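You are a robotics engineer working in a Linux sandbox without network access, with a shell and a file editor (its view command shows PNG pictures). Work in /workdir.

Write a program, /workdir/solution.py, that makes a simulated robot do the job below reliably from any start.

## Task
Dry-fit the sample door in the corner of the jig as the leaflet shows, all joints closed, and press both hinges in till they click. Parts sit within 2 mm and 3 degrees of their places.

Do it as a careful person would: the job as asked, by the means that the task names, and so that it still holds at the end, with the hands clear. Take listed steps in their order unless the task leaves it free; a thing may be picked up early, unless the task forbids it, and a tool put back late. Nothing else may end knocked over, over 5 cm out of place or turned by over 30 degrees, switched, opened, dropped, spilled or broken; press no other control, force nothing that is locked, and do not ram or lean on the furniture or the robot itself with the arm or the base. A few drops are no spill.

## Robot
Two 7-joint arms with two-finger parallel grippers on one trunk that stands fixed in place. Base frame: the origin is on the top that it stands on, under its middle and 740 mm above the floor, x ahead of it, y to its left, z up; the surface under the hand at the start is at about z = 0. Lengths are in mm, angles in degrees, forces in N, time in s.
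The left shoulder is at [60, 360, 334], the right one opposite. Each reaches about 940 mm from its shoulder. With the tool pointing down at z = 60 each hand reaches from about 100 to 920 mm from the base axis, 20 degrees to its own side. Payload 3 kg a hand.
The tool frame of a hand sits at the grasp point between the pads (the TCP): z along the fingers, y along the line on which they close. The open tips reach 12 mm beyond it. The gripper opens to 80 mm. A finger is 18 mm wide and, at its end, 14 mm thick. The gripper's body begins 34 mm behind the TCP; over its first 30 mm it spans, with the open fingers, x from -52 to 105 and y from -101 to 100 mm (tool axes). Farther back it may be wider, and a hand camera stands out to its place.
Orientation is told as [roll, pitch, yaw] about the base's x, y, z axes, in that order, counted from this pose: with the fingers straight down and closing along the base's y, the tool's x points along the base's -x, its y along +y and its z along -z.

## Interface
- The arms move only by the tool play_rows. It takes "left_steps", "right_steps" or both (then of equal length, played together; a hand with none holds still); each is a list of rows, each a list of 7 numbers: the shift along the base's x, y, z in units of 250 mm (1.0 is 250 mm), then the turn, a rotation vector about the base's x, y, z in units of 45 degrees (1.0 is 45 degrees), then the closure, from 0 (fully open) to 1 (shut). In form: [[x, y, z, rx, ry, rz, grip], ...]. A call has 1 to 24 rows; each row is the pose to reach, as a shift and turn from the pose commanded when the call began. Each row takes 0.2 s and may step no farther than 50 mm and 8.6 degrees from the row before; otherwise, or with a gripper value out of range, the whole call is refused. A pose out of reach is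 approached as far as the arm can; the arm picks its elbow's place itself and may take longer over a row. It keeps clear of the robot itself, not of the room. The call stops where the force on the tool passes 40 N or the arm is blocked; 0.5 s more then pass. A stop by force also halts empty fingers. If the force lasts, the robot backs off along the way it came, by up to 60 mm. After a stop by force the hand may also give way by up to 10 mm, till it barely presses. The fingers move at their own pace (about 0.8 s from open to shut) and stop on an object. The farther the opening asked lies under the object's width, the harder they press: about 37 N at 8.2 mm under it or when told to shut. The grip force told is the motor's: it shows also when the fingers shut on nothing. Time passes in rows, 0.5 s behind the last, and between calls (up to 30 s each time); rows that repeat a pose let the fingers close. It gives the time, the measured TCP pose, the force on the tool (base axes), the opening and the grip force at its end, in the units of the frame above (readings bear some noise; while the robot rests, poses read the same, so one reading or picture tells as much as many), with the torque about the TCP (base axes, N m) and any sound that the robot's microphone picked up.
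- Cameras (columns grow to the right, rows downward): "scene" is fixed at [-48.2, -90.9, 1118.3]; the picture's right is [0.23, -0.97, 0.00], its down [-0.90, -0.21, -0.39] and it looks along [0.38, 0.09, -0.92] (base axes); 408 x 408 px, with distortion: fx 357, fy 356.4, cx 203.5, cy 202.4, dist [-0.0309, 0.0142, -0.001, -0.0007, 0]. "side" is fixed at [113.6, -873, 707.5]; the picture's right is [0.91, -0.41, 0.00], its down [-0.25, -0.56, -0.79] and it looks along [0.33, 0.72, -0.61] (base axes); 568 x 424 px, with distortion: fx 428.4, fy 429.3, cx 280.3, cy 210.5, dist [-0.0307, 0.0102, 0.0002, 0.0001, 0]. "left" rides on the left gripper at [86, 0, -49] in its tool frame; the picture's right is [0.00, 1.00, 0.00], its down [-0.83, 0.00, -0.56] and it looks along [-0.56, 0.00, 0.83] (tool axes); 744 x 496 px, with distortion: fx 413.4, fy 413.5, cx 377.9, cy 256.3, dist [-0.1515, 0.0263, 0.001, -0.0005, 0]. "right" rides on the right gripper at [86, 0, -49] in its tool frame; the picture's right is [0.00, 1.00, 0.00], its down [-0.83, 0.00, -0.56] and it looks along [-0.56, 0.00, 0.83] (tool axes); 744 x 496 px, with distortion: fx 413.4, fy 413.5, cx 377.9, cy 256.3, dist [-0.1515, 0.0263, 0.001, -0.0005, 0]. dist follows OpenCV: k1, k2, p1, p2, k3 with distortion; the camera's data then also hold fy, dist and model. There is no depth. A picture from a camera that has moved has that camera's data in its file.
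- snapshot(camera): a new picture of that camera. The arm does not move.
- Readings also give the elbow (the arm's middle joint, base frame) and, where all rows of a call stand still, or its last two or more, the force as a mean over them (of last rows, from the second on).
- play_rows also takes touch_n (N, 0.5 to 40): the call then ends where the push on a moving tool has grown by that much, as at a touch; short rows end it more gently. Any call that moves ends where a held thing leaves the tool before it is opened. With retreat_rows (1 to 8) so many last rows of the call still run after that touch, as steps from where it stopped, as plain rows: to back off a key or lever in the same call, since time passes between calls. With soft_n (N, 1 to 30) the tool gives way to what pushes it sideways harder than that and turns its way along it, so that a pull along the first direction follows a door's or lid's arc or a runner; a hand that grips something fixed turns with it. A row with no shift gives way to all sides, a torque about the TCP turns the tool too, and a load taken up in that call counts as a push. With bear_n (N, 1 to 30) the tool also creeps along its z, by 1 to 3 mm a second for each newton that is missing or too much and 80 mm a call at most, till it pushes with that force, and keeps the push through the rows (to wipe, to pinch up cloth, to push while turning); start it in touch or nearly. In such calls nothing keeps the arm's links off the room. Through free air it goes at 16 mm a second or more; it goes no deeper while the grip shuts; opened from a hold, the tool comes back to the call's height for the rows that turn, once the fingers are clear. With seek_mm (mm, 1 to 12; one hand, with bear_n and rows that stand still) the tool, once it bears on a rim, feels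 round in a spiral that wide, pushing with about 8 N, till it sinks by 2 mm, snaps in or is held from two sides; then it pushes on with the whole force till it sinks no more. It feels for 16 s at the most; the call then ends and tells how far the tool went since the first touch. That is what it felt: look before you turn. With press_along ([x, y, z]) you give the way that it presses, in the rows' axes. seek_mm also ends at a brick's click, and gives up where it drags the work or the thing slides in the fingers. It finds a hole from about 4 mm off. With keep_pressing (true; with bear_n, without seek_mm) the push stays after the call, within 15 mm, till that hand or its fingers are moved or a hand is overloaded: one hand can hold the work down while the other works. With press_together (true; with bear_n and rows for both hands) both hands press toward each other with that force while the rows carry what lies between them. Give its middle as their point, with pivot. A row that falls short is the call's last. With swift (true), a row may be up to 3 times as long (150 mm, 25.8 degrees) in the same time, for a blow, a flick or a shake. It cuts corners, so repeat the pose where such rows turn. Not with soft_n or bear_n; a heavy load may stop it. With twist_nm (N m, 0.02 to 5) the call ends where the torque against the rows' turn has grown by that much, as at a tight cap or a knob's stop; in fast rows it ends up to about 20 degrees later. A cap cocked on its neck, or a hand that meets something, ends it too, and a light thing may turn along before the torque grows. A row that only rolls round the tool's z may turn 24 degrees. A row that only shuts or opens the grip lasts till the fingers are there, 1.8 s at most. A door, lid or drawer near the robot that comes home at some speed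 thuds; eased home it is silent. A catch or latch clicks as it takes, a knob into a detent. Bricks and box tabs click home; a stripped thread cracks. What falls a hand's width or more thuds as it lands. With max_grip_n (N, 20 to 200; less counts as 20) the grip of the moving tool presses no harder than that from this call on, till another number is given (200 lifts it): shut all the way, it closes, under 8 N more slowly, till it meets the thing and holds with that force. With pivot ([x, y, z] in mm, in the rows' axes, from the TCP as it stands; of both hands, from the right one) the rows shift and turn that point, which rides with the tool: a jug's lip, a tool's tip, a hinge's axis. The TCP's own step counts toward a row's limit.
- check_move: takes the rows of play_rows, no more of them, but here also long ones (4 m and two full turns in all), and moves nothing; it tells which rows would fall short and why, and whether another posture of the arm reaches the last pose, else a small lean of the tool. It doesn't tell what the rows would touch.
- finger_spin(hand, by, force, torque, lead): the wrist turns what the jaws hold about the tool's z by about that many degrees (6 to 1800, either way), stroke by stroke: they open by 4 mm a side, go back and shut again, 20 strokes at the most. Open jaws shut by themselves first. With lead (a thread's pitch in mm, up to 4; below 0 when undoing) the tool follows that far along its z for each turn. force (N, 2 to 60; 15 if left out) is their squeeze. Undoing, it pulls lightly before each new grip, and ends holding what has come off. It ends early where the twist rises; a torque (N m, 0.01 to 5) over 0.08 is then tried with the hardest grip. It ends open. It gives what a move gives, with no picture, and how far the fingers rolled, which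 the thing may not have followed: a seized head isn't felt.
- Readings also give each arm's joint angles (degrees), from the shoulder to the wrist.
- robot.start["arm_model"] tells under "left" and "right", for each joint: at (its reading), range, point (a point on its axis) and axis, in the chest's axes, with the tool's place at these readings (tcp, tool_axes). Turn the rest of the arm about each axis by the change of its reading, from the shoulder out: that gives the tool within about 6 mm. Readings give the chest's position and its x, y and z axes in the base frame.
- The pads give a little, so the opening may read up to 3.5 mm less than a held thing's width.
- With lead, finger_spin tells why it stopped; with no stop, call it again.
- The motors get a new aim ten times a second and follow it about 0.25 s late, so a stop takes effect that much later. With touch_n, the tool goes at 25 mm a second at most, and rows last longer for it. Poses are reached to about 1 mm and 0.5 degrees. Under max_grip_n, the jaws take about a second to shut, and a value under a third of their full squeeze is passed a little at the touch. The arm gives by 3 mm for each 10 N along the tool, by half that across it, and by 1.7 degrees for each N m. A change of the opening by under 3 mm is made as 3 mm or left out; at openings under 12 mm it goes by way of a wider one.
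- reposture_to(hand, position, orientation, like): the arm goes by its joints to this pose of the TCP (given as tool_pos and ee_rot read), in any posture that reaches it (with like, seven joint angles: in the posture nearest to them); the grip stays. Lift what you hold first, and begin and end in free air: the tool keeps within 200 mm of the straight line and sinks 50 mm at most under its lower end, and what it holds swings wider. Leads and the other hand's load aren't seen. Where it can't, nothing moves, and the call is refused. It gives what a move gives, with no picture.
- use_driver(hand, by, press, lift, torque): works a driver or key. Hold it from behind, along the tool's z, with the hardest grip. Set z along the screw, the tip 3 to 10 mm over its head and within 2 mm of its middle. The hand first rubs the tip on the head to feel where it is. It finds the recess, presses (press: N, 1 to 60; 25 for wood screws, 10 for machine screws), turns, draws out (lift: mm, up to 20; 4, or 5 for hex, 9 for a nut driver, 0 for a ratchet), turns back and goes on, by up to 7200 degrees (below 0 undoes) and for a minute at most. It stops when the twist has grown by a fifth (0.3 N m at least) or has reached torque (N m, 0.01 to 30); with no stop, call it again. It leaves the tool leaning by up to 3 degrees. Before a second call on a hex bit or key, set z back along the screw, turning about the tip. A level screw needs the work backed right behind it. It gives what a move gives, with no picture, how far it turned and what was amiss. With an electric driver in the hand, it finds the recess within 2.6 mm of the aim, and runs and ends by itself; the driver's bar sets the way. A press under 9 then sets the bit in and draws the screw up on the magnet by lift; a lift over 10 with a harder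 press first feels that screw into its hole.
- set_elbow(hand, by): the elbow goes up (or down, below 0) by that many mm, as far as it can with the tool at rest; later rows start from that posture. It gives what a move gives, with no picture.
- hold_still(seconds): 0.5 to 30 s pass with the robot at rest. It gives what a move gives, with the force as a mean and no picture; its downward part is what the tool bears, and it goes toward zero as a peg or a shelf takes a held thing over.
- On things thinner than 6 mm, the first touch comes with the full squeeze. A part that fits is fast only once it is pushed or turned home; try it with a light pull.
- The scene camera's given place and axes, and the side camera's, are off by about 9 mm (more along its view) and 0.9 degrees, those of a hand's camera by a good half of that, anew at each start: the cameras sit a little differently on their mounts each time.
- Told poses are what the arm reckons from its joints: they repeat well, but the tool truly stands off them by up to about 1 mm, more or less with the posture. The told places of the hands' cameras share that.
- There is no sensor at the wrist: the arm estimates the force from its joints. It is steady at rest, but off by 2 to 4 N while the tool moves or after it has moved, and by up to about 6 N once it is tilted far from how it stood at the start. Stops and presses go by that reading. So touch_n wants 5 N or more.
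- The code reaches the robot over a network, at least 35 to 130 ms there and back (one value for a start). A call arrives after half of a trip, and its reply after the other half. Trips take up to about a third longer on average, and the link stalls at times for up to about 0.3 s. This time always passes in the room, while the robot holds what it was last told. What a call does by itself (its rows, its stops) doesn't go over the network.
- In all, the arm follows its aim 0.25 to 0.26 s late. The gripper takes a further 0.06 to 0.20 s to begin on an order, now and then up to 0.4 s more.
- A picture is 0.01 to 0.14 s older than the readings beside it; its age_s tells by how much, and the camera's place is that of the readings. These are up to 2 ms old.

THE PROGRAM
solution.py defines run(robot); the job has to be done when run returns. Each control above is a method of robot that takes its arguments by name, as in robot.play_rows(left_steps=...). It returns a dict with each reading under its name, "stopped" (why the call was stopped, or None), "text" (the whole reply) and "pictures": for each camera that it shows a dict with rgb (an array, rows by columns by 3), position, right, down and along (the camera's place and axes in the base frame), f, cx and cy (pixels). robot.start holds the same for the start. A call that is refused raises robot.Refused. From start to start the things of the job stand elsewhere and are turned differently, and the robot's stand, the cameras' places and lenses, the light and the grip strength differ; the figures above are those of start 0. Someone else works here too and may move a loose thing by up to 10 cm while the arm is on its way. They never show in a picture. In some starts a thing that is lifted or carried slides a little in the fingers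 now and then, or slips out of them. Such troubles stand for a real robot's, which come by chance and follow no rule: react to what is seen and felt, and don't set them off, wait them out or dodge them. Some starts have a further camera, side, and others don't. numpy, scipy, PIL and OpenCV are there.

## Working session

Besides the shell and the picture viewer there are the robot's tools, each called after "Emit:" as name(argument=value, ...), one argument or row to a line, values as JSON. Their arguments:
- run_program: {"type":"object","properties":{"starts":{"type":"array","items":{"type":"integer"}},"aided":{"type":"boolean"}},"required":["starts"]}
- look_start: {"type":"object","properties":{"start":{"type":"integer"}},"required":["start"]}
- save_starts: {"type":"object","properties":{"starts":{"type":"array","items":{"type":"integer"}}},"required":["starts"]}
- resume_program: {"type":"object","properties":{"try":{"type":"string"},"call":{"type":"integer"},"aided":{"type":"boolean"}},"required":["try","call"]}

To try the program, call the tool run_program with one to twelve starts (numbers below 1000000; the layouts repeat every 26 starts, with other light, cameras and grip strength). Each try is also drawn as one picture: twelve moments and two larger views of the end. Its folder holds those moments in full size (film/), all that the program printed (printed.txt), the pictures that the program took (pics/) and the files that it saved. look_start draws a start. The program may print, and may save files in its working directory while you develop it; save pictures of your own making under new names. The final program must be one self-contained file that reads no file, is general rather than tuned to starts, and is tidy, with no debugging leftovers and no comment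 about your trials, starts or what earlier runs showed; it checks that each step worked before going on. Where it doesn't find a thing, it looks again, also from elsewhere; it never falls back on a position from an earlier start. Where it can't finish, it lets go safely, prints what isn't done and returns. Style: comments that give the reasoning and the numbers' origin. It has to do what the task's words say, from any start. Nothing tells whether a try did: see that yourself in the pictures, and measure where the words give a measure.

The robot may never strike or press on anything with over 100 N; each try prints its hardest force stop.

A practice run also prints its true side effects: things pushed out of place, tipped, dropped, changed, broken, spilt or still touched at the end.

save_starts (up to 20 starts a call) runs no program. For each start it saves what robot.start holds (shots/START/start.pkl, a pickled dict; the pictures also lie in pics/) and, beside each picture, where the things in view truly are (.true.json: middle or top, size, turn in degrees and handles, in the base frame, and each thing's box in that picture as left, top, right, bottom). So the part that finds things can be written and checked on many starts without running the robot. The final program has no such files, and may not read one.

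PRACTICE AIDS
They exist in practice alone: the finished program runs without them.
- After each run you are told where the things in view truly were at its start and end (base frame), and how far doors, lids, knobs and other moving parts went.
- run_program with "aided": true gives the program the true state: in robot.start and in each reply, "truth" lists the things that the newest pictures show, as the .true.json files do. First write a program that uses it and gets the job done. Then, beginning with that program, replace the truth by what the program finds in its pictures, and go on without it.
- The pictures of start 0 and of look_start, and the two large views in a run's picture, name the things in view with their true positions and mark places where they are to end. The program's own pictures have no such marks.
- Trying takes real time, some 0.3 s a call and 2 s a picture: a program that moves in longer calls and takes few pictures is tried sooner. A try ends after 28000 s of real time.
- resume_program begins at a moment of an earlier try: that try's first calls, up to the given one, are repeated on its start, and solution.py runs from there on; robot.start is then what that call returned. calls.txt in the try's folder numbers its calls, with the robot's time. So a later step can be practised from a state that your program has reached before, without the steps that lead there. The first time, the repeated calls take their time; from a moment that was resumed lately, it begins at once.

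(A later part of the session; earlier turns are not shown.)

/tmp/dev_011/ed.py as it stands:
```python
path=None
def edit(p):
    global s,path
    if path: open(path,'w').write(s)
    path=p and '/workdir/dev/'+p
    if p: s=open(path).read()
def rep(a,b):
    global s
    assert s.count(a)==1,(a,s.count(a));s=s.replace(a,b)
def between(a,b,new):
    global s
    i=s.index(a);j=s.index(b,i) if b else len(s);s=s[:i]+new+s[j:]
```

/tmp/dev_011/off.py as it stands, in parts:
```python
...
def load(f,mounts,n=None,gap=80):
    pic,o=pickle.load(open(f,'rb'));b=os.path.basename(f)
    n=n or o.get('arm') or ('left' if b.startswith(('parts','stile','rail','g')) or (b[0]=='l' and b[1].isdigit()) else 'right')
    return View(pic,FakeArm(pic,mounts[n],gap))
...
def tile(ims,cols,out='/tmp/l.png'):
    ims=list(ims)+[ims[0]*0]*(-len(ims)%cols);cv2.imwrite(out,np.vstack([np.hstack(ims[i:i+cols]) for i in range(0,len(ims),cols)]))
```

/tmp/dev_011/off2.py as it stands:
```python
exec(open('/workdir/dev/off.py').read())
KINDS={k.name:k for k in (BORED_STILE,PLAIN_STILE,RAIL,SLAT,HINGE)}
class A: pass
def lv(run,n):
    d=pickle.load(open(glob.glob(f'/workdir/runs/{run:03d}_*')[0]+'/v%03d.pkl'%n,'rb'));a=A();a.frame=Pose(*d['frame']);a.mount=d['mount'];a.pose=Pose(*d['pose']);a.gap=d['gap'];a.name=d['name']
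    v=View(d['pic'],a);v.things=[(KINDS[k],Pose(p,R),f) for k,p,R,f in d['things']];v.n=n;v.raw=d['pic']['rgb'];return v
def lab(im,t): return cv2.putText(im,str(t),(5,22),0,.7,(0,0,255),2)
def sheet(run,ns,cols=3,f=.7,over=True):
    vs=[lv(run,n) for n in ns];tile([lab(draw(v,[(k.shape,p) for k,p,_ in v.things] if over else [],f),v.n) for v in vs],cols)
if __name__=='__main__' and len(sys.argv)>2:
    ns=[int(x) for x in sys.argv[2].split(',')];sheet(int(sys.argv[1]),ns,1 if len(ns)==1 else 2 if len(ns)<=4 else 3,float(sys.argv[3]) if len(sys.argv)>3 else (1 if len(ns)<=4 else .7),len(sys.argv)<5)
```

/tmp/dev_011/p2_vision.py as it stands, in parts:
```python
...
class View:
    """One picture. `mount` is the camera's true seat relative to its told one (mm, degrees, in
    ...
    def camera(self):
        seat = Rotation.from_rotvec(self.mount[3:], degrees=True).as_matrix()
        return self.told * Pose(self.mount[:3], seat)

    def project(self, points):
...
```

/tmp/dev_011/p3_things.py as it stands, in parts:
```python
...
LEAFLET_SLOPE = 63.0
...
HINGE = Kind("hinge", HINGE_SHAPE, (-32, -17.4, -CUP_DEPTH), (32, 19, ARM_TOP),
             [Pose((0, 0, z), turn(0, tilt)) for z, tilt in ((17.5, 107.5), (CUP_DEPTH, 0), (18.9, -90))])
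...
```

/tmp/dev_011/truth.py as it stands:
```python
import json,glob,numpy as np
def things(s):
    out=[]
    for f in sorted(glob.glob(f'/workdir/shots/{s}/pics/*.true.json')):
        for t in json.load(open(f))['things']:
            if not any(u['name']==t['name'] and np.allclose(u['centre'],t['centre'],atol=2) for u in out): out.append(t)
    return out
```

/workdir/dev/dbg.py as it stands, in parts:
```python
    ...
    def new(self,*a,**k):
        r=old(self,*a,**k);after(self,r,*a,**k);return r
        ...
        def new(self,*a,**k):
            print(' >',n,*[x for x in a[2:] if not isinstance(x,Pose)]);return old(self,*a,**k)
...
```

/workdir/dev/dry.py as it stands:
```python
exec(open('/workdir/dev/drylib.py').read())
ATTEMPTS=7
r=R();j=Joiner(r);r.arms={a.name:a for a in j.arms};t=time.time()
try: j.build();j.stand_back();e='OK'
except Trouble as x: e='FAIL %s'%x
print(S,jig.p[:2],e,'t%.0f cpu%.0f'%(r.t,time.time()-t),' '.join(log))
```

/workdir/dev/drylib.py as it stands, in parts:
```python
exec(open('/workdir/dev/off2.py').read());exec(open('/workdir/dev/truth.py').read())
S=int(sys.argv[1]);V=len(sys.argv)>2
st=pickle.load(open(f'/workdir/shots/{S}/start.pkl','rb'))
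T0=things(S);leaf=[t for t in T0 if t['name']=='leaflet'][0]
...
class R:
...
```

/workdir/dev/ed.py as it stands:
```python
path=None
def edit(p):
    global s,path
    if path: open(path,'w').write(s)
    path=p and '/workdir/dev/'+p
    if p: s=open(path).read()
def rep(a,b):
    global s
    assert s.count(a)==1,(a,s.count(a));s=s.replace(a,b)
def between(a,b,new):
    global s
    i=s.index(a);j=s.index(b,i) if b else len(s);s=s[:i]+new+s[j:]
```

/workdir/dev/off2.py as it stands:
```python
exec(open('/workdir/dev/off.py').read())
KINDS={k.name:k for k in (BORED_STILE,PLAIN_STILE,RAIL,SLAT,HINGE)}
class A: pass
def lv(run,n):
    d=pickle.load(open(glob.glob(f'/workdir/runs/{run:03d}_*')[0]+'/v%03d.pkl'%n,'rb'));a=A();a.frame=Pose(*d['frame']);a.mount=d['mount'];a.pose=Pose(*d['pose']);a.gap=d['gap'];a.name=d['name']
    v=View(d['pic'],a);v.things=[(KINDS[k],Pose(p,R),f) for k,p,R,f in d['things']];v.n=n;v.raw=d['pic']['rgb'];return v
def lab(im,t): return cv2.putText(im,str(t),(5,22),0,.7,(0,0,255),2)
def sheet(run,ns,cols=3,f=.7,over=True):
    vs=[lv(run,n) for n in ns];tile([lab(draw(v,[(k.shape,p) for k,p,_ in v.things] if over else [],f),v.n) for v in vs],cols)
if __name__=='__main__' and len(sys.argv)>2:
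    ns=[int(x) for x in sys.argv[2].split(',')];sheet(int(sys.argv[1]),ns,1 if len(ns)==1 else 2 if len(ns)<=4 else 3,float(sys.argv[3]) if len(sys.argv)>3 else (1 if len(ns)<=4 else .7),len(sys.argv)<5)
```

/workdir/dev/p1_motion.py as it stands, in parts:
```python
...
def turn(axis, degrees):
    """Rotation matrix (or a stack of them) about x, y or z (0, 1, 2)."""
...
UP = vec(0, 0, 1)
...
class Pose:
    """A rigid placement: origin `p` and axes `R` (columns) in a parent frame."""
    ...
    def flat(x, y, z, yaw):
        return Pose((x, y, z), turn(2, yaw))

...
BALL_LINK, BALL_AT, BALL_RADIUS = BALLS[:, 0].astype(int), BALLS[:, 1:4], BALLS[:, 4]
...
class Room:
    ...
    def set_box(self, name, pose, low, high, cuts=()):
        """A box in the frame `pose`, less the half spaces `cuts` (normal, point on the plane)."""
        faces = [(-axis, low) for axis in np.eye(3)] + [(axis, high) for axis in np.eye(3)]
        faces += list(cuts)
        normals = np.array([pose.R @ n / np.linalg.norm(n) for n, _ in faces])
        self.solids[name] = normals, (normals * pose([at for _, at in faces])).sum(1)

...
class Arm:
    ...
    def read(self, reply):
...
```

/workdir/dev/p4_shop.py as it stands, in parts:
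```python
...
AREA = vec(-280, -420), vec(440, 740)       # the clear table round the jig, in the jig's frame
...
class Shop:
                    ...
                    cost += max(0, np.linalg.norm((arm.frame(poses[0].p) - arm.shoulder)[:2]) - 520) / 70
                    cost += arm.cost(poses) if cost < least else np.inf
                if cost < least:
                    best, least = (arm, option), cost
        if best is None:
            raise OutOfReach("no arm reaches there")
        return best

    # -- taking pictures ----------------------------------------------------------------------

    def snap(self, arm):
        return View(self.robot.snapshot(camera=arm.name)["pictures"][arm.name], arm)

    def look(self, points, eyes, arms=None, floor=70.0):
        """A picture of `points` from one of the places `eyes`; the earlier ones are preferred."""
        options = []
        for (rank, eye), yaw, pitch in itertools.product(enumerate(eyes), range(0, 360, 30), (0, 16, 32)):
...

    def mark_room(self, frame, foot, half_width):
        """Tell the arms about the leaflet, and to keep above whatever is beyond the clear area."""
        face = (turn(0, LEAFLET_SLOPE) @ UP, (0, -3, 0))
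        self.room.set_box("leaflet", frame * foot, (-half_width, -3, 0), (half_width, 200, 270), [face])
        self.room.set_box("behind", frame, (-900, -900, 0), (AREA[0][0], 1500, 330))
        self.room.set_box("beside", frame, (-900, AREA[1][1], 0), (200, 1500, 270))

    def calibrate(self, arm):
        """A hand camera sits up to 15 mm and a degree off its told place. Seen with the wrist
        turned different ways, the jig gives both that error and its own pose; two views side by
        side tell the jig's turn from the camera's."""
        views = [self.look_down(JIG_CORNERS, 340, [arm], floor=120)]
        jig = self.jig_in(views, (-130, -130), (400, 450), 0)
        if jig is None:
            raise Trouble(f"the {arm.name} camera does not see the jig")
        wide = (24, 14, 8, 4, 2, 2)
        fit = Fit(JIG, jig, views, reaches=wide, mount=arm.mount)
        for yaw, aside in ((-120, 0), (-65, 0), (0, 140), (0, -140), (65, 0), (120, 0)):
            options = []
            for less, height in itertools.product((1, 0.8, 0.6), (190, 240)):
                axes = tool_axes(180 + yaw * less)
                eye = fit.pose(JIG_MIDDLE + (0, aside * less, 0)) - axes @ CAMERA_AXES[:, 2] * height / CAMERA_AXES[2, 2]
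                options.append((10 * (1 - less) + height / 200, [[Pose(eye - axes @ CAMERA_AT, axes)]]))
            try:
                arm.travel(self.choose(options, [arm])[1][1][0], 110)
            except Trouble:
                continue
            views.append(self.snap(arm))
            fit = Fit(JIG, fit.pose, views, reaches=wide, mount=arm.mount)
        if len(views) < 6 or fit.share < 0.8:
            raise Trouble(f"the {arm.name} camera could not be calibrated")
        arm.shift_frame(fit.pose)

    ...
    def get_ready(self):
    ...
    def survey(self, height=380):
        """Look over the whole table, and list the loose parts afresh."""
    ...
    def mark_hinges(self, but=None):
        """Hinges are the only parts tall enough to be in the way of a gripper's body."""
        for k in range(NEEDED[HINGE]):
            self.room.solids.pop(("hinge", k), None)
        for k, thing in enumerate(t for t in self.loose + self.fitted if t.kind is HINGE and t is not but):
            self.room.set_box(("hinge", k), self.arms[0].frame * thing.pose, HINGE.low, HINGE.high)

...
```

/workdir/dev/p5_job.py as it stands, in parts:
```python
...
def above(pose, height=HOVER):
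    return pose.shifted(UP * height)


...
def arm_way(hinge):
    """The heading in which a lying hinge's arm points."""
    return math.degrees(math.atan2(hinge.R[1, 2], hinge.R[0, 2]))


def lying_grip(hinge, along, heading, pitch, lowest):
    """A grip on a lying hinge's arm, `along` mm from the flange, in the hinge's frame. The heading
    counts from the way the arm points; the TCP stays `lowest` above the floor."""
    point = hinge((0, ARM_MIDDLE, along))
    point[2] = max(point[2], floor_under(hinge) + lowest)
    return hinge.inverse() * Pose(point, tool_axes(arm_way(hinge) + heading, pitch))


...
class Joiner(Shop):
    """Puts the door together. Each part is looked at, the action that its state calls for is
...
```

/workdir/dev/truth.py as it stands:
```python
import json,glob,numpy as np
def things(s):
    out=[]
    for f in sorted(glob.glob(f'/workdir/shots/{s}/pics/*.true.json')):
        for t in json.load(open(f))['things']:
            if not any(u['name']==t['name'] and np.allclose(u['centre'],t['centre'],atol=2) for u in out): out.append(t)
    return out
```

```bash
cd /workdir && python3 - <<'E'
exec(open('dev/truth.py').read())
for s in (3,8,18,17,20):
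    print(s)
    for t in things(s):
        if t['name'] in('beaded slat','door rail','bored stile','plain stile'): continue
        print('  ',{k:v for k,v in t.items() if k not in('box',)})
E
python3 - <<'E'
from PIL import Image
ims=[Image.open(f'/workdir/shots/{s}/pics/000_scene.png').resize((612,612)) for s in (3,8,18)]
import os
side=[Image.open(f'/workdir/shots/{s}/pics/000_side.png') if os.path.exists(f'/workdir/shots/{s}/pics/000_side.png') else None for s in (3,8,18)]
W=Image.new('RGB',(1836,612+430))
for i,m in enumerate(ims): W.paste(m,(612*i,0))
for i,m in enumerate(side):
    if m: W.paste(m,(612*i,612))
W.save('/tmp/l.png')
E
```

```text
3
   {'name': 'cup hinge', 'centre': [514.0, -256.0, 9.0], 'size': [64.0, 36.0, 83.0], 'yaw': -44.0, 'tilt': 107, 'foot_top_z': [-20.0, 38.0]}
   {'name': 'cup hinge', 'centre': [687.0, -136.0, 9.0], 'size': [64.0, 36.0, 83.0], 'yaw': -104.0, 'tilt': 107, 'foot_top_z': [-20.0, 38.0]}
   {'name': 'leaflet', 'centre': [642.0, 150.0, 133.0], 'size': [420.0, 193.0, 265.0], 'yaw': -90.0, 'tilt': 0, 'foot_top_z': [0.0, 265.0]}
   {'name': 'moisture meter power button', 'centre': [895.0, 30.0, 191.0], 'handles': [[895.0, 30.0, 194.0]], 'moves': 'slides', 'axis': [0.0, 0.0, -1.0], 'now': -0.0, 'shut_open': [0.0, 3.0]}
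   {'name': 'palm sander switch', 'centre': [898.0, -318.0, 223.0], 'handles': [[895.0, -322.0, 220.0]], 'moves': 'turns', 'axis': [-0.77, 0.64, 0.0], 'pivot': [904.0, -311.0, 227.0], 'now': -0.0, 'shut_open': [0.0, 50.0]}
   {'name': 'moisture meter', 'centre': [926.0, 30.0, 174.0], 'size': [132.0, 52.0, 28.0], 'yaw': 0.0, 'tilt': 0, 'foot_top_z': [160.0, 188.0]}
   {'name': 'battery pack', 'centre': [930.0, -280.0, 297.0], 'size': [108.0, 70.0, 50.0], 'yaw': -130.0, 'tilt': 0, 'foot_top_z': [272.0, 322.0]}
   {'name': 'slat rest', 'centre': [299.0, -233.0, 6.0], 'size': [148.0, 264.0, 12.0], 'yaw': -106.0, 'tilt': 0, 'foot_top_z': [0.0, 12.0]}
8
   {'name': 'cup hinge', 'centre': [670.0, -181.0, 9.0], 'size': [64.0, 36.0, 83.0], 'yaw': -119.0, 'tilt': 107, 'foot_top_z': [-20.0, 38.0]}
   {'name': 'cup hinge', 'centre': [619.0, -309.0, 9.0], 'size': [64.0, 36.0, 83.0], 'yaw': 40.0, 'tilt': 107, 'foot_top_z': [-20.0, 38.0]}
   {'name': 'leaflet', 'centre': [654.0, 103.0, 133.0], 'size': [420.0, 193.0, 265.0], 'yaw': -90.0, 'tilt': 0, 'foot_top_z': [0.0, 265.0]}
   {'name': 'palm sander switch', 'centre': [898.0, -318.0, 223.0], 'handles': [[895.0, -322.0, 220.0]], 'moves': 'turns', 'axis': [-0.77, 0.64, 0.0], 'pivot': [904.0, -311.0, 227.0], 'now': -0.0, 'shut_open': [0.0, 50.0]}
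   {'name': 'moisture meter power button', 'centre': [895.0, 30.0, 191.0], 'handles': [[895.0, 30.0, 194.0]], 'moves': 'slides', 'axis': [0.0, 0.0, -1.0], 'now': -0.0, 'shut_open': [0.0, 3.0]}
   {'name': 'battery pack', 'centre': [930.0, -280.0, 297.0], 'size': [108.0, 70.0, 50.0], 'yaw': -130.0, 'tilt': 0, 'foot_top_z': [272.0, 322.0]}
   {'name': 'palm sander', 'centre': [957.0, -247.0, 221.0], 'size': [189.0, 104.0, 102.0], 'yaw': -130.0, 'tilt': 0, 'foot_top_z': [170.0, 272.0], 'handles': [[930.0, -280.0, 227.0]]}
   {'name': 'slat rest', 'centre': [310.0, -249.0, 6.0], 'size': [148.0, 264.0, 12.0], 'yaw': -63.0, 'tilt': 0, 'foot_top_z': [0.0, 12.0]}
18
   {'name': 'cup hinge', 'centre': [597.0, -422.0, 9.0], 'size': [64.0, 36.0, 83.0], 'yaw': -102.0, 'tilt': 107, 'foot_top_z': [-20.0, 38.0]}
   {'name': 'cup hinge', 'centre': [656.0, -305.0, 9.0], 'size': [64.0, 36.0, 83.0], 'yaw': -105.0, 'tilt': 107, 'foot_top_z': [-20.0, 38.0]}
   {'name': 'line laser switch', 'centre': [915.0, 40.0, 273.0], 'handles': [[912.0, 40.0, 279.0]], 'moves': 'turns', 'axis': [0.0, 1.0, 0.0], 'pivot': [920.0, 40.0, 262.0], 'now': -0.0, 'shut_open': [0.0, 50.0]}
   {'name': 'line laser', 'centre': [920.0, 35.0, 211.0], 'size': [85.0, 65.0, 102.0], 'yaw': -90.0, 'tilt': 0, 'foot_top_z': [160.0, 262.0]}
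   {'name': 'leaflet', 'centre': [641.0, -17.0, 133.0], 'size': [420.0, 193.0, 265.0], 'yaw': -92.0, 'tilt': 0, 'foot_top_z': [0.0, 265.0]}
   {'name': 'moisture meter power button', 'centre': [895.0, -70.0, 191.0], 'handles': [[895.0, -70.0, 194.0]], 'moves': 'slides', 'axis': [0.0, 0.0, -1.0], 'now': -0.0, 'shut_open': [0.0, 3.0]}
   {'name': 'moisture meter', 'centre': [926.0, -70.0, 174.0], 'size': [132.0, 52.0, 28.0], 'yaw': 0.0, 'tilt': 0, 'foot_top_z': [160.0, 188.0]}
   {'name': 'slat rest', 'centre': [325.0, -342.0, 6.0], 'size': [148.0, 264.0, 12.0], 'yaw': -94.0, 'tilt': 0, 'foot_top_z': [0.0, 12.0]}
17
   {'name': 'cup hinge', 'centre': [639.0, -182.0, 9.0], 'size': [64.0, 36.0, 83.0], 'yaw': -102.0, 'tilt': 107, 'foot_top_z': [-20.0, 38.0]}
   {'name': 'cup hinge', 'centre': [504.0, -210.0, 9.0], 'size': [64.0, 36.0, 83.0], 'yaw': -124.0, 'tilt': 107, 'foot_top_z': [-20.0, 38.0]}
   {'name': 'battery pack', 'centre': [930.0, -280.0, 297.0], 'size': [108.0, 70.0, 50.0], 'yaw': -130.0, 'tilt': 0, 'foot_top_z': [272.0, 322.0]}
   {'name': 'palm sander switch', 'centre': [899.0, -317.0, 223.0], 'handles': [[895.0, -321.0, 220.0]], 'moves': 'turns', 'axis': [-0.77, 0.64, 0.0], 'pivot': [904.0, -310.0, 227.0], 'now': -0.0, 'shut_open': [0.0, 50.0]}
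   {'name': 'leaflet', 'centre': [645.0, 95.0, 133.0], 'size': [420.0, 193.0, 265.0], 'yaw': -89.0, 'tilt': 0, 'foot_top_z': [0.0, 265.0]}
   {'name': 'palm sander', 'centre': [957.0, -247.0, 221.0], 'size': [189.0, 104.0, 102.0], 'yaw': -130.0, 'tilt': 0, 'foot_top_z': [170.0, 272.0], 'handles': [[930.0, -280.0, 227.0]]}
   {'name': 'moisture meter power button', 'centre': [895.0, 30.0, 191.0], 'handles': [[895.0, 30.0, 194.0]], 'moves': 'slides', 'axis': [0.0, 0.0, -1.0], 'now': -0.0, 'shut_open': [0.0, 3.0]}
   {'name': 'sander pad', 'centre': [930.0, -280.0, 166.0], 'moves': 'turns', 'axis': [0.0, 0.0, 1.0], 'pivot': [930.0, -280.0, 172.0], 'now': -0.0, 'shut_open': [0.0, 360.0]}
20
   {'name': 'cup hinge', 'centre': [467.0, -276.0, 9.0], 'size': [64.0, 36.0, 83.0], 'yaw': 175.0, 'tilt': 107, 'foot_top_z': [-20.0, 38.0]}
   {'name': 'cup hinge', 'centre': [575.0, -181.0, 9.0], 'size': [64.0, 36.0, 83.0], 'yaw': -102.0, 'tilt': 107, 'foot_top_z': [-20.0, 38.0]}
   {'name': 'battery pack', 'centre': [880.0, -280.0, 297.0], 'size': [108.0, 70.0, 50.0], 'yaw': -130.0, 'tilt': 0, 'foot_top_z': [272.0, 322.0]}
   {'name': 'leaflet', 'centre': [604.0, 103.0, 133.0], 'size': [420.0, 193.0, 265.0], 'yaw': -90.0, 'tilt': 0, 'foot_top_z': [0.0, 265.0]}
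   {'name': 'palm sander', 'centre': [907.0, -247.0, 221.0], 'size': [189.0, 104.0, 102.0], 'yaw': -130.0, 'tilt': 0, 'foot_top_z': [170.0, 272.0], 'handles': [[880.0, -280.0, 227.0]]}
   {'name': 'moisture meter power button', 'centre': [845.0, 30.0, 191.0], 'handles': [[845.0, 30.0, 194.0]], 'moves': 'slides', 'axis': [0.0, 0.0, -1.0], 'now': -0.0, 'shut_open': [0.0, 3.0]}
   {'name': 'laser measure read button', 'centre': [910.0, -70.0, 189.0], 'handles': [[910.0, -70.0, 192.0]], 'moves': 'slides', 'axis': [0.0, 0.0, -1.0], 'now': -0.0, 'shut_open': [0.0, 3.0]}
   {'name': 'sander pad', 'centre': [880.0, -280.0, 166.0], 'moves': 'turns', 'axis': [0.0, 0.0, 1.0], 'pivot': [880.0, -280.0, 172.0], 'now': -0.0, 'shut_open': [0.0, 360.0]}
```

View /tmp/l.png

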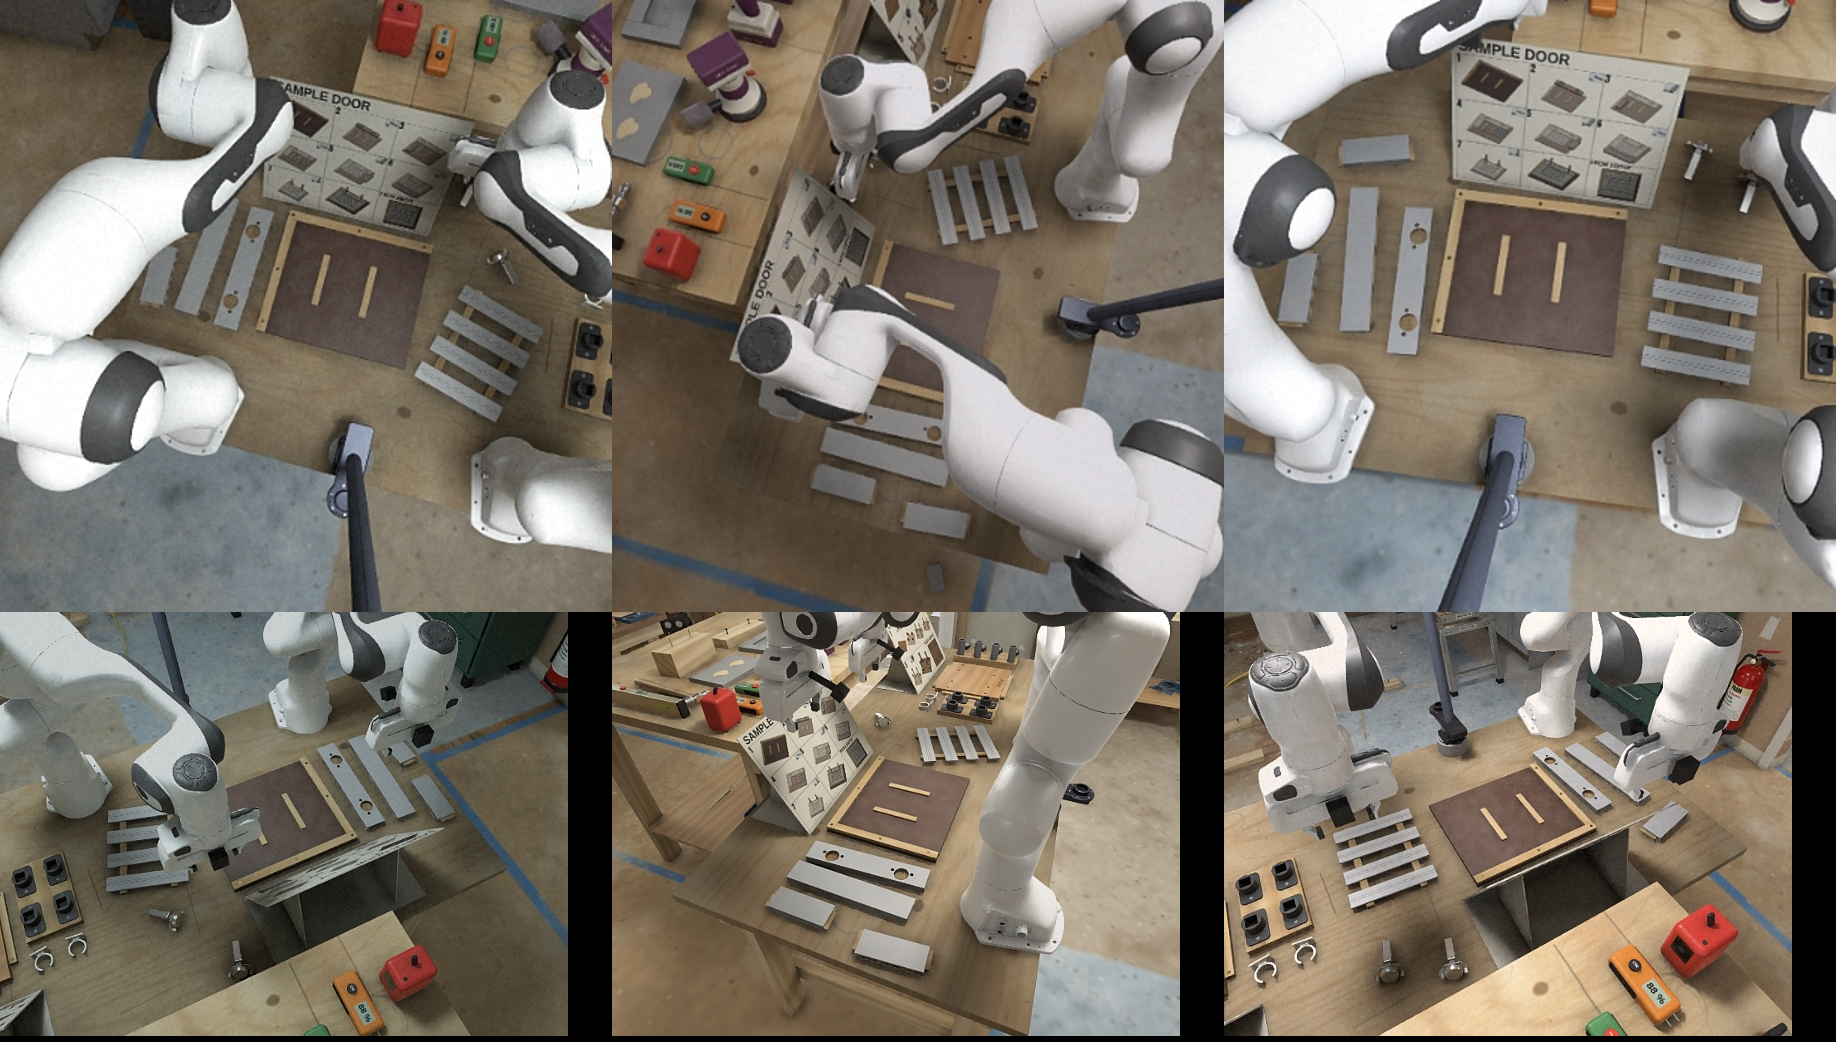

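```bash
cd /workdir && cat dev/off.py; cat > /tmp/b.py <<'E'
import sys;sys.argv=sys.argv[:1]
exec(open('/workdir/dev/off2.py').read());exec(open('/workdir/dev/truth.py').read())
ims=[]
for S in (0,3,8,18,17,20,14,23):
    st=pickle.load(open(f'/workdir/shots/{S}/start.pkl','rb'))
    v=View(st['pictures']['scene'])
    xs=np.arange(1050,550,-2.);ys=np.arange(500,-600,-2.)
    g=np.stack(np.meshgrid(xs,ys,indexing='ij'),-1);p=np.dstack([g,np.full(g.shape[:2],160.)])
    px=v.project(p).astype(np.float32);im=cv2.remap(np.asarray(st['pictures']['scene']['rgb']),px,None,cv2.INTER_LINEAR)[...,::-1].copy()
    for x in range(600,1050,50):
        r=int((1050-x)/2);cv2.line(im,(0,r),(20,r),(0,255,255),1);cv2.putText(im,str(x),(22,r+4),0,.4,(0,255,255),1)
        for c in range(60,550,40): cv2.circle(im,(c,r),1,(0,255,255),-1)
    leaf=[t for t in things(S) if t['name']=='leaflet'][0]
    cv2.putText(im,'%d leaf x%d'%(S,leaf['centre'][0]),(200,240),0,.6,(0,0,255),2)
    ims.append(im)
tile(ims,3)
E
python3 /tmp/b.py
```

```text
import sys,pickle,glob,json,os,time
exec(''.join(open(n).read() for n in sorted(glob.glob('/workdir/dev/p[0-9]_*.py'))))
np.set_printoptions(suppress=True,precision=2,linewidth=160)
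class FakeArm:
    def __init__(s,pic,mount,gap=80):
        s.frame=Pose.flat(0,0,0,0);s.mount=mount
        u,_,vt=np.linalg.svd(np.c_[pic['right'],pic['down'],pic['along']])
        cam=Pose(pic['position'],u@vt);seat=Pose(CAMERA_AT,np.c_[(0,1,0),(-.827,0,-.562),(-.562,0,.827)])
        s.pose=cam*seat.inverse();s.gap=gap
def load(f,mounts,n=None,gap=80):
    pic,o=pickle.load(open(f,'rb'));b=os.path.basename(f)
    n=n or o.get('arm') or ('left' if b.startswith(('parts','stile','rail','g')) or (b[0]=='l' and b[1].isdigit()) else 'right')
    return View(pic,FakeArm(pic,mounts[n],gap))
def draw(v,items,f=2,crop=None,covers=()):
    im=cv2.resize(np.clip(255*(v.rgb/255)**.8,0,255).astype(np.uint8),None,fx=f,fy=f,interpolation=cv2.INTER_CUBIC);allp=[]
    for shape,pose in items:
        k=shape.samples(pose,v,covers);px=v.project(pose(shape.points[k]));allp+=list(px)
        for x,y in px: cv2.circle(im,(int((x+.5)*f),int((y+.5)*f)),1,(0,255,0),-1)
    if crop:
        c=(np.mean(allp,0)*f).astype(int) if allp else (0,0);im=np.pad(im,((crop,crop),(crop,crop),(0,0)))[c[1]:c[1]+2*crop,c[0]:c[0]+2*crop]
    return np.ascontiguousarray(im[::-1,::-1,::-1])
def tile(ims,cols,out='/tmp/l.png'):
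    ims=list(ims)+[ims[0]*0]*(-len(ims)%cols);cv2.imwrite(out,np.vstack([np.hstack(ims[i:i+cols]) for i in range(0,len(ims),cols)]))
```

View /tmp/l.png

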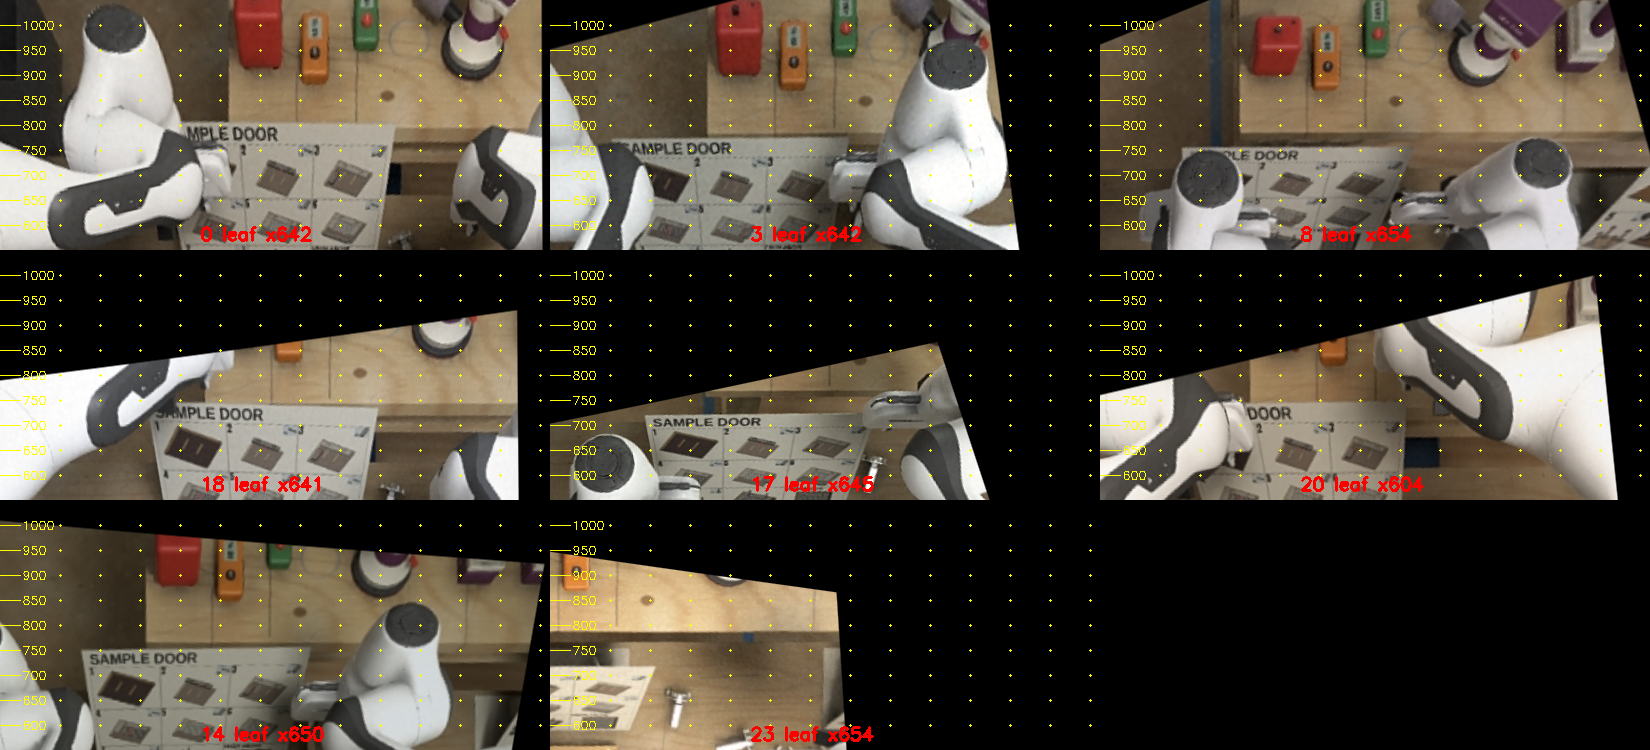

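```bash
cd /workdir && cat > /tmp/b.py <<'E'
import sys;sys.argv=sys.argv[:1]
exec(open('/workdir/dev/off2.py').read());exec(open('/workdir/dev/truth.py').read())
ims=[]
for S in range(26):
    st=pickle.load(open(f'/workdir/shots/{S}/start.pkl','rb'))
    if 'side' not in st['pictures']: continue
    v=View(st['pictures']['side'])
    leaf=[t for t in things(S) if t['name']=='leaflet'][0]
    if v.camera.p[0]<leaf['centre'][0]+50: continue
    c=Pose.flat(*leaf['centre'][:2],0,leaf['yaw'])*Pose.flat(0,-96.5,0,0)
    f=3
    im=cv2.resize(np.asarray(st['pictures']['side']['rgb'])[...,::-1],None,fx=f,fy=f,interpolation=cv2.INTER_CUBIC)
    im=(255*(im/255)**.65).astype(np.uint8)
    pts=[(x,y,0) for x in (-210,-150,-100,-50,0,50,100,150,210) for y in (0,100,193)]+[(x,135,265) for x in (-210,-100,0,100,210)]
    px=(v.project(c(pts))+.5)*f
    for x,y in px: cv2.circle(im,(int(x),int(y)),2,(0,255,0),-1)
    m=px.mean(0).astype(int);im=np.pad(im,((400,400),(400,400),(0,0)))[m[1]+130:m[1]+670,m[0]+70:m[0]+730].copy()
    ims.append(lab(im,S))
print(len(ims));tile(ims[:6],3)
E
python3 /tmp/b.py
```

```text
7
```

View /tmp/l.png

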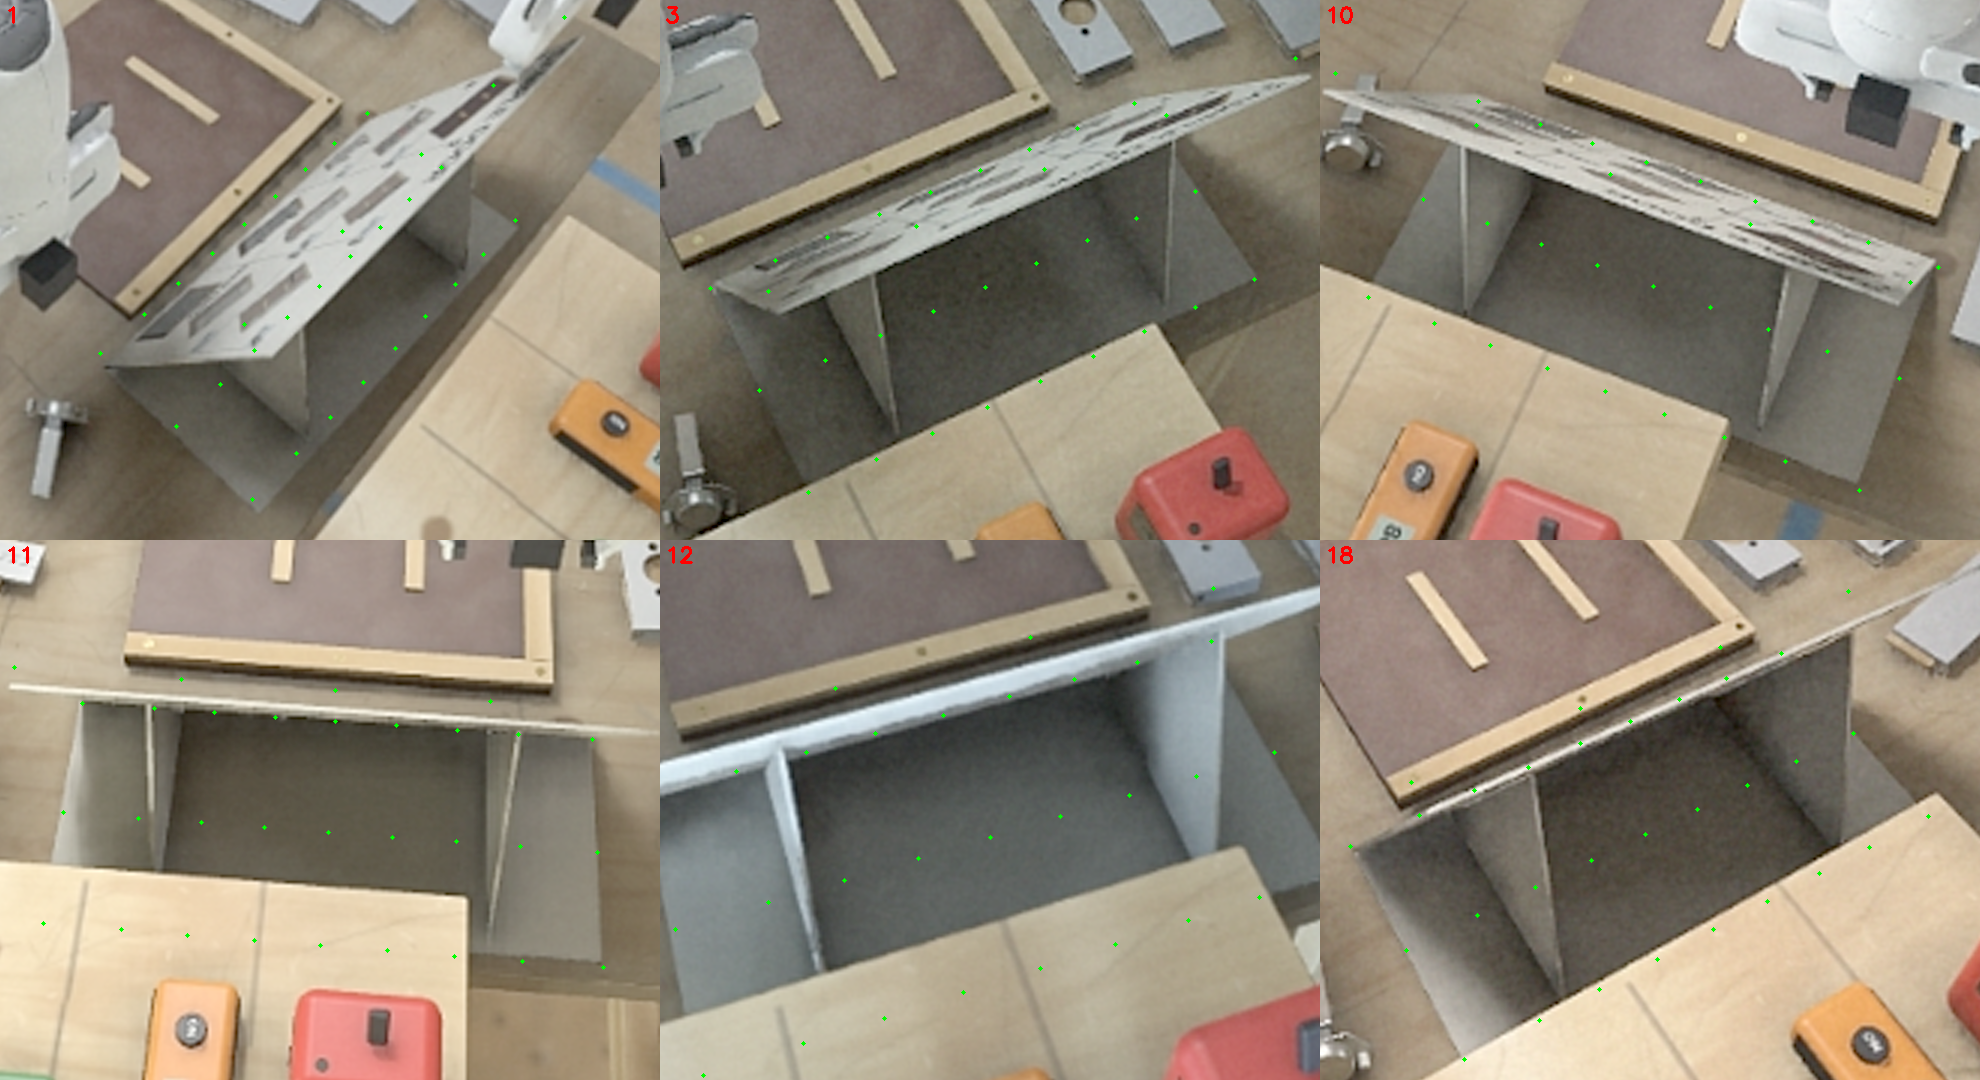

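```bash
cd /workdir && python3 - <<'E'
exec(open('dev/ed.py').read())
edit('p4_shop.py')
between("    def mark_room(self","    def calibrate(",'''    def mark_room(self, frame, foot, half_width):
        """Tell the arms about the leaflet, whose struts stand 80 mm in from its sides, and to keep
        above whatever is beyond the clear area."""
        card, face = Pose((0, 0, 0), turn(0, LEAFLET_SLOPE)), (turn(0, LEAFLET_SLOPE) @ UP, (0, -3, 0))
        self.room.set_box("card", frame * foot * card, (-half_width, -3, -7), (half_width, 302, 3))
        self.room.set_box("struts", frame * foot, (80 - half_width, -3, 0), (half_width - 80, 180, 270), [face])
        self.room.set_box("behind", frame, (-900, -900, 0), (AREA[0][0], 1500, 330))
        self.room.set_box("beside", frame, (-900, AREA[1][1], 0), (200, 1500, 270))

''')
edit(None)
E
export OMP_NUM_THREADS=1; printf '%s\n' 3 8 18 17 20 5 | xargs -P2 -I{} sh -c 'python3 dev/dry.py {} > /tmp/dry_{}.txt 2>&1'; for s in 3 8 18 17 20 5; do cat /tmp/dry_$s.txt; done
```

```text
   !! jump right [ 565.8 -115.   400. ] get_ready
3 [500. 310.] OK t789 cpu16 cal:l20 lay:l13 sli:l3 lay:l6 sli:r1 lay:l2 pus:r0 lay:l1 pus:r0 lay:r5 pus:r0 lay:l6 pus:r0 lay:l6 sli:l1 lay:l8 sli:r1 sta:r1 sta:l2 pre:l5 sta:r5 sta:l1 pre:l3
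   !! jump right [ 578.6 -147.9  400. ] get_ready
   !! jump left [328.8 107.6 102.6] go
8 [500. 260.] FAIL a hinge could not be pressed in t675 cpu18 cal:l11 lay:l5 sli:l1 lay:l5 sli:r1 lay:r1 pus:l0 lay:l1 pus:l1 lay:l1 pus:r0 lay:r24 pus:r1 lay:l6 sli:l1 lay:l6 sli:r1 sta:r4 sta:l4 pre:l1 stage:NONE stage:NONE stage:NONE stage:NONE stage:NONE stage:NONE stage:NONE stage:NONE stage:NONE stage:NONE stage:NONE stage:NONE stage:NONE stage:NONE <a hinge could not be pressed in>
18 [450. 160.] OK t751 cpu12 lay:r1 sli:r1 lay:l4 sli:r1 lay:r1 pus:r0 lay:l1 pus:l0 lay:l2 pus:l0 lay:l17 pus:l3 lay:l6 sli:l0 lay:l14 sli:l12 sta:r1 sta:l2 pre:l1 sta:r10 sta:l2 pre:r3
   !! jump left [328.8 107.6 102.6] go
   !! jump left [292.3   92.6  104.21] go
17 [500. 260.] OK t744 cpu11 cal:l11 lay:l6 sli:l2 lay:l5 sli:r1 lay:r4 pus:l0 lay:l1 pus:l1 lay:l1 pus:r0 lay:l5 pus:r0 lay:l5 sli:l1 lay:l6 sli:r1 sta:r1 sta:l2 pre:l1 sta:r16 sta:l2 pre:l1
20 [450. 260.] OK t796 cpu13 cal:l14 lay:l6 sli:l1 lay:l7 sli:r1 lay:l2 pus:r0 lay:l1 pus:r0 lay:l4 pus:r0 lay:l9 pus:r1 lay:l6 sli:l1 lay:l14 sli:r2 sta:r1 sta:l4 pre:l5 sta:r16 sta:l2 pre:l3
5 [500. 160.] OK t768 cpu10 lay:r2 sli:r3 lay:l1 sli:l3 lay:r1 pus:r0 lay:r4 pus:r0 lay:l1 pus:l0 lay:l5 pus:l0 lay:l6 sli:l1 lay:l5 sli:l1 sta:r1 sta:l2 pre:l1 sta:r10 sta:l2 pre:r2
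```

```bash
cd /workdir && cat > /tmp/c.py <<'E'
exec(open('/workdir/dev/drylib.py').read())
r=R();j=Joiner(r);r.arms={a.name:a for a in j.arms}
j.get_ready();j.survey()
for t in j.loose:
    if t.kind is not HINGE: continue
    j.mark_hinges(but=t)
    print('hinge',t.pose.p,'way',arm_way(t.pose),'arm tip',t.pose((0,11,71)))
    res=[]
    for heading,askew,pitch,along in itertools.product((0,180),range(-60,61,6),(0,20,-10,35,47),(35,44,52,60)):
        g=lying_grip(t.pose,along,heading,pitch,15+abs(pitch)/14)
        tool=Pose(t.pose(g.p),turn(2,askew)@t.pose.R@g.R)
        d={}
        for h in (0,75):
            p=j.arms[0].frame*above(tool,h);k=BALL_LINK==7;pts=p(BALL_AT[k])
            for n,(N,o) in j.room.solids.items(): d[n]=min(d.get(n,1e9),((pts@N.T-o).max(-1)-BALL_RADIUS[k]).min())
        res.append((min(d.values()),heading,askew,pitch,along,min(d,key=d.get)))
    for a in range(-60,61,6):
        x=max(q for q in res if q[2]==a);print('  %.0f'%x[0],x[1:])
E
python3 /tmp/c.py 8 | tail -24; for s in 17 20 ; do python3 /tmp/c.py $s | awk '/hinge \[/{c++} 1' | grep -A21 "hinge \[ *-1" ; done
```

```text
  -9 (0, 54, 47, 35, 'card')
  -3 (0, 60, 47, 35, ('hinge', 0))
hinge [-100.45  546.9    17.5 ] way 130.0 arm tip [-146.11  601.3     6.64]
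  53 (180, -60, -10, 35, 'beside')
  53 (180, -54, 0, 35, ('hinge', 0))
  49 (180, -48, 0, 35, ('hinge', 0))
  47 (180, -42, -10, 35, 'beside')
  46 (180, -36, -10, 35, ('hinge', 0))
  42 (180, -30, -10, 44, 'beside')
  39 (180, -24, 0, 60, ('hinge', 0))
  36 (180, -18, -10, 52, ('hinge', 0))
  38 (180, -12, -10, 60, ('hinge', 0))
  32 (180, -6, -10, 60, ('hinge', 0))
  26 (180, 0, -10, 60, ('hinge', 0))
  23 (0, 6, 20, 52, ('hinge', 0))
  23 (0, 12, 20, 60, 'beside')
  16 (0, 18, 20, 60, ('hinge', 0))
  17 (180, 24, 20, 35, ('hinge', 0))
  22 (180, 30, 47, 60, ('hinge', 0))
  28 (180, 36, 47, 60, ('hinge', 0))
  35 (180, 42, 47, 60, ('hinge', 0))
  43 (180, 48, 47, 60, 'beside')
  45 (180, 54, 47, 44, ('hinge', 0))
  45 (180, 60, 47, 35, 'beside')
hinge [-167.22  448.     17.5 ] way -11.999999999999993 arm tip [-97.75 433.23   6.64]
  18 (180, -60, 47, 35, ('hinge', 0))
  16 (180, -54, 47, 35, 'behind')
  18 (180, -48, 47, 44, 'card')
  16 (180, -42, 47, 52, 'behind')
  9 (180, -36, 47, 60, 'behind')
  8 (180, -30, 35, 44, 'card')
  8 (180, -24, 35, 52, 'behind')
  6 (180, -18, 20, 35, 'card')
  3 (180, -12, 20, 35, 'card')
  -2 (180, -6, 20, 35, 'card')
  -7 (180, 0, 20, 35, 'card')
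  -14 (180, 6, 20, 35, 'card')
  -14 (0, 12, 47, 60, 'card')
  -13 (0, 18, 35, 60, 'card')
  -12 (0, 24, 35, 60, ('hinge', 0))
  -11 (0, 30, 20, 60, 'card')
  -6 (0, 36, 20, 60, 'card')
  -5 (0, 42, 20, 60, ('hinge', 0))
  -2 (0, 48, 35, 44, 'card')
  0 (0, 54, 35, 35, ('hinge', 0))
  0 (0, 60, 35, 35, ('hinge', 0))
hinge [-14.49 564.74  17.5 ] way -95.0 arm tip [-20.68 493.99   6.64]
  52 (180, -60, 20, 35, ('hinge', 0))
  57 (180, -54, 47, 35, ('hinge', 0))
  61 (180, -48, 47, 35, 'beside')
  59 (180, -42, 35, 35, ('hinge', 0))
  62 (180, -36, 35, 35, 'beside')
  59 (180, -30, 35, 44, ('hinge', 0))
  57 (180, -24, 20, 35, ('hinge', 0))
  60 (180, -18, 20, 35, ('hinge', 0))
  63 (180, -12, 20, 35, ('hinge', 0))
  64 (180, -6, 20, 35, ('hinge', 0))
  56 (180, 0, 20, 35, ('hinge', 0))
  49 (180, 6, 20, 35, ('hinge', 0))
  41 (180, 12, 20, 35, ('hinge', 0))
  39 (180, 18, 35, 44, ('hinge', 0))
  37 (180, 24, 35, 35, 'beside')
  31 (180, 30, -10, 35, ('hinge', 0))
  31 (180, 36, 0, 35, ('hinge', 0))
  29 (0, 42, -10, 35, ('hinge', 0))
  27 (0, 48, -10, 35, ('hinge', 0))
  25 (180, 54, 20, 35, ('hinge', 0))
  23 (180, 60, 20, 35, ('hinge', 0))
hinge [-153.22  447.     17.5 ] way -11.999999999999993 arm tip [-83.75 432.23   6.64]
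  12 (180, -60, 47, 60, ('hinge', 0))
  10 (180, -54, 47, 60, ('hinge', 0))
  12 (180, -48, 20, 60, 'card')
  12 (180, -42, 35, 35, 'card')
  15 (180, -36, 35, 35, 'card')
  13 (180, -30, 35, 35, 'card')
  6 (180, -24, 35, 35, 'behind')
  -1 (180, -18, 35, 44, 'card')
  -5 (180, -12, 35, 44, 'card')
  -10 (180, -6, 35, 44, 'card')
  -10 (0, 0, 47, 60, 'card')
  -3 (0, 6, 47, 60, 'card')
  4 (0, 12, 47, 60, 'card')
  8 (0, 18, 47, 60, 'card')
  9 (0, 24, 35, 60, 'card')
  11 (0, 30, 35, 60, 'card')
  14 (0, 36, 35, 52, 'card')
  17 (0, 42, 35, 52, ('hinge', 0))
  16 (0, 48, 35, 60, ('hinge', 0))
  14 (0, 54, 35, 52, ('hinge', 0))
  14 (180, 60, 0, 60, 'card')
```

```bash
cd /workdir && python3 /tmp/c.py 8 | head -23 | cut -c1-70
```

```text
   !! jump right [ 578.6 -147.9  400. ] get_ready
hinge [-195.23  454.99   17.5 ] way -28.99999999999999 arm tip [-133.1
  8 (180, -60, 47, 60, ('hinge', 0))
  8 (0, -54, -10, 35, 'card')
  3 (180, -48, 47, 52, ('hinge', 0))
  4 (180, -42, 47, 60, ('hinge', 0))
  4 (180, -36, 47, 60, 'behind')
  0 (180, -30, 35, 52, 'card')
  -1 (180, -24, 35, 60, 'card')
  -3 (180, -18, 20, 35, 'card')
  2 (180, -12, 20, 35, 'card')
  3 (180, -6, 20, 35, 'behind')
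  5 (180, 0, 20, 44, ('hinge', 0))
  6 (180, 6, 0, 35, 'card')
  6 (180, 12, 20, 52, ('hinge', 0))
  3 (180, 18, 20, 52, 'card')
  -3 (180, 24, 20, 52, 'card')
  -4 (180, 30, 20, 44, 'behind')
  -10 (180, 36, 20, 44, 'card')
  -13 (180, 42, 20, 35, 'behind')
  -16 (0, 48, 47, 35, 'card')
  -9 (0, 54, 47, 35, 'card')
  -3 (0, 60, 47, 35, ('hinge', 0))
```

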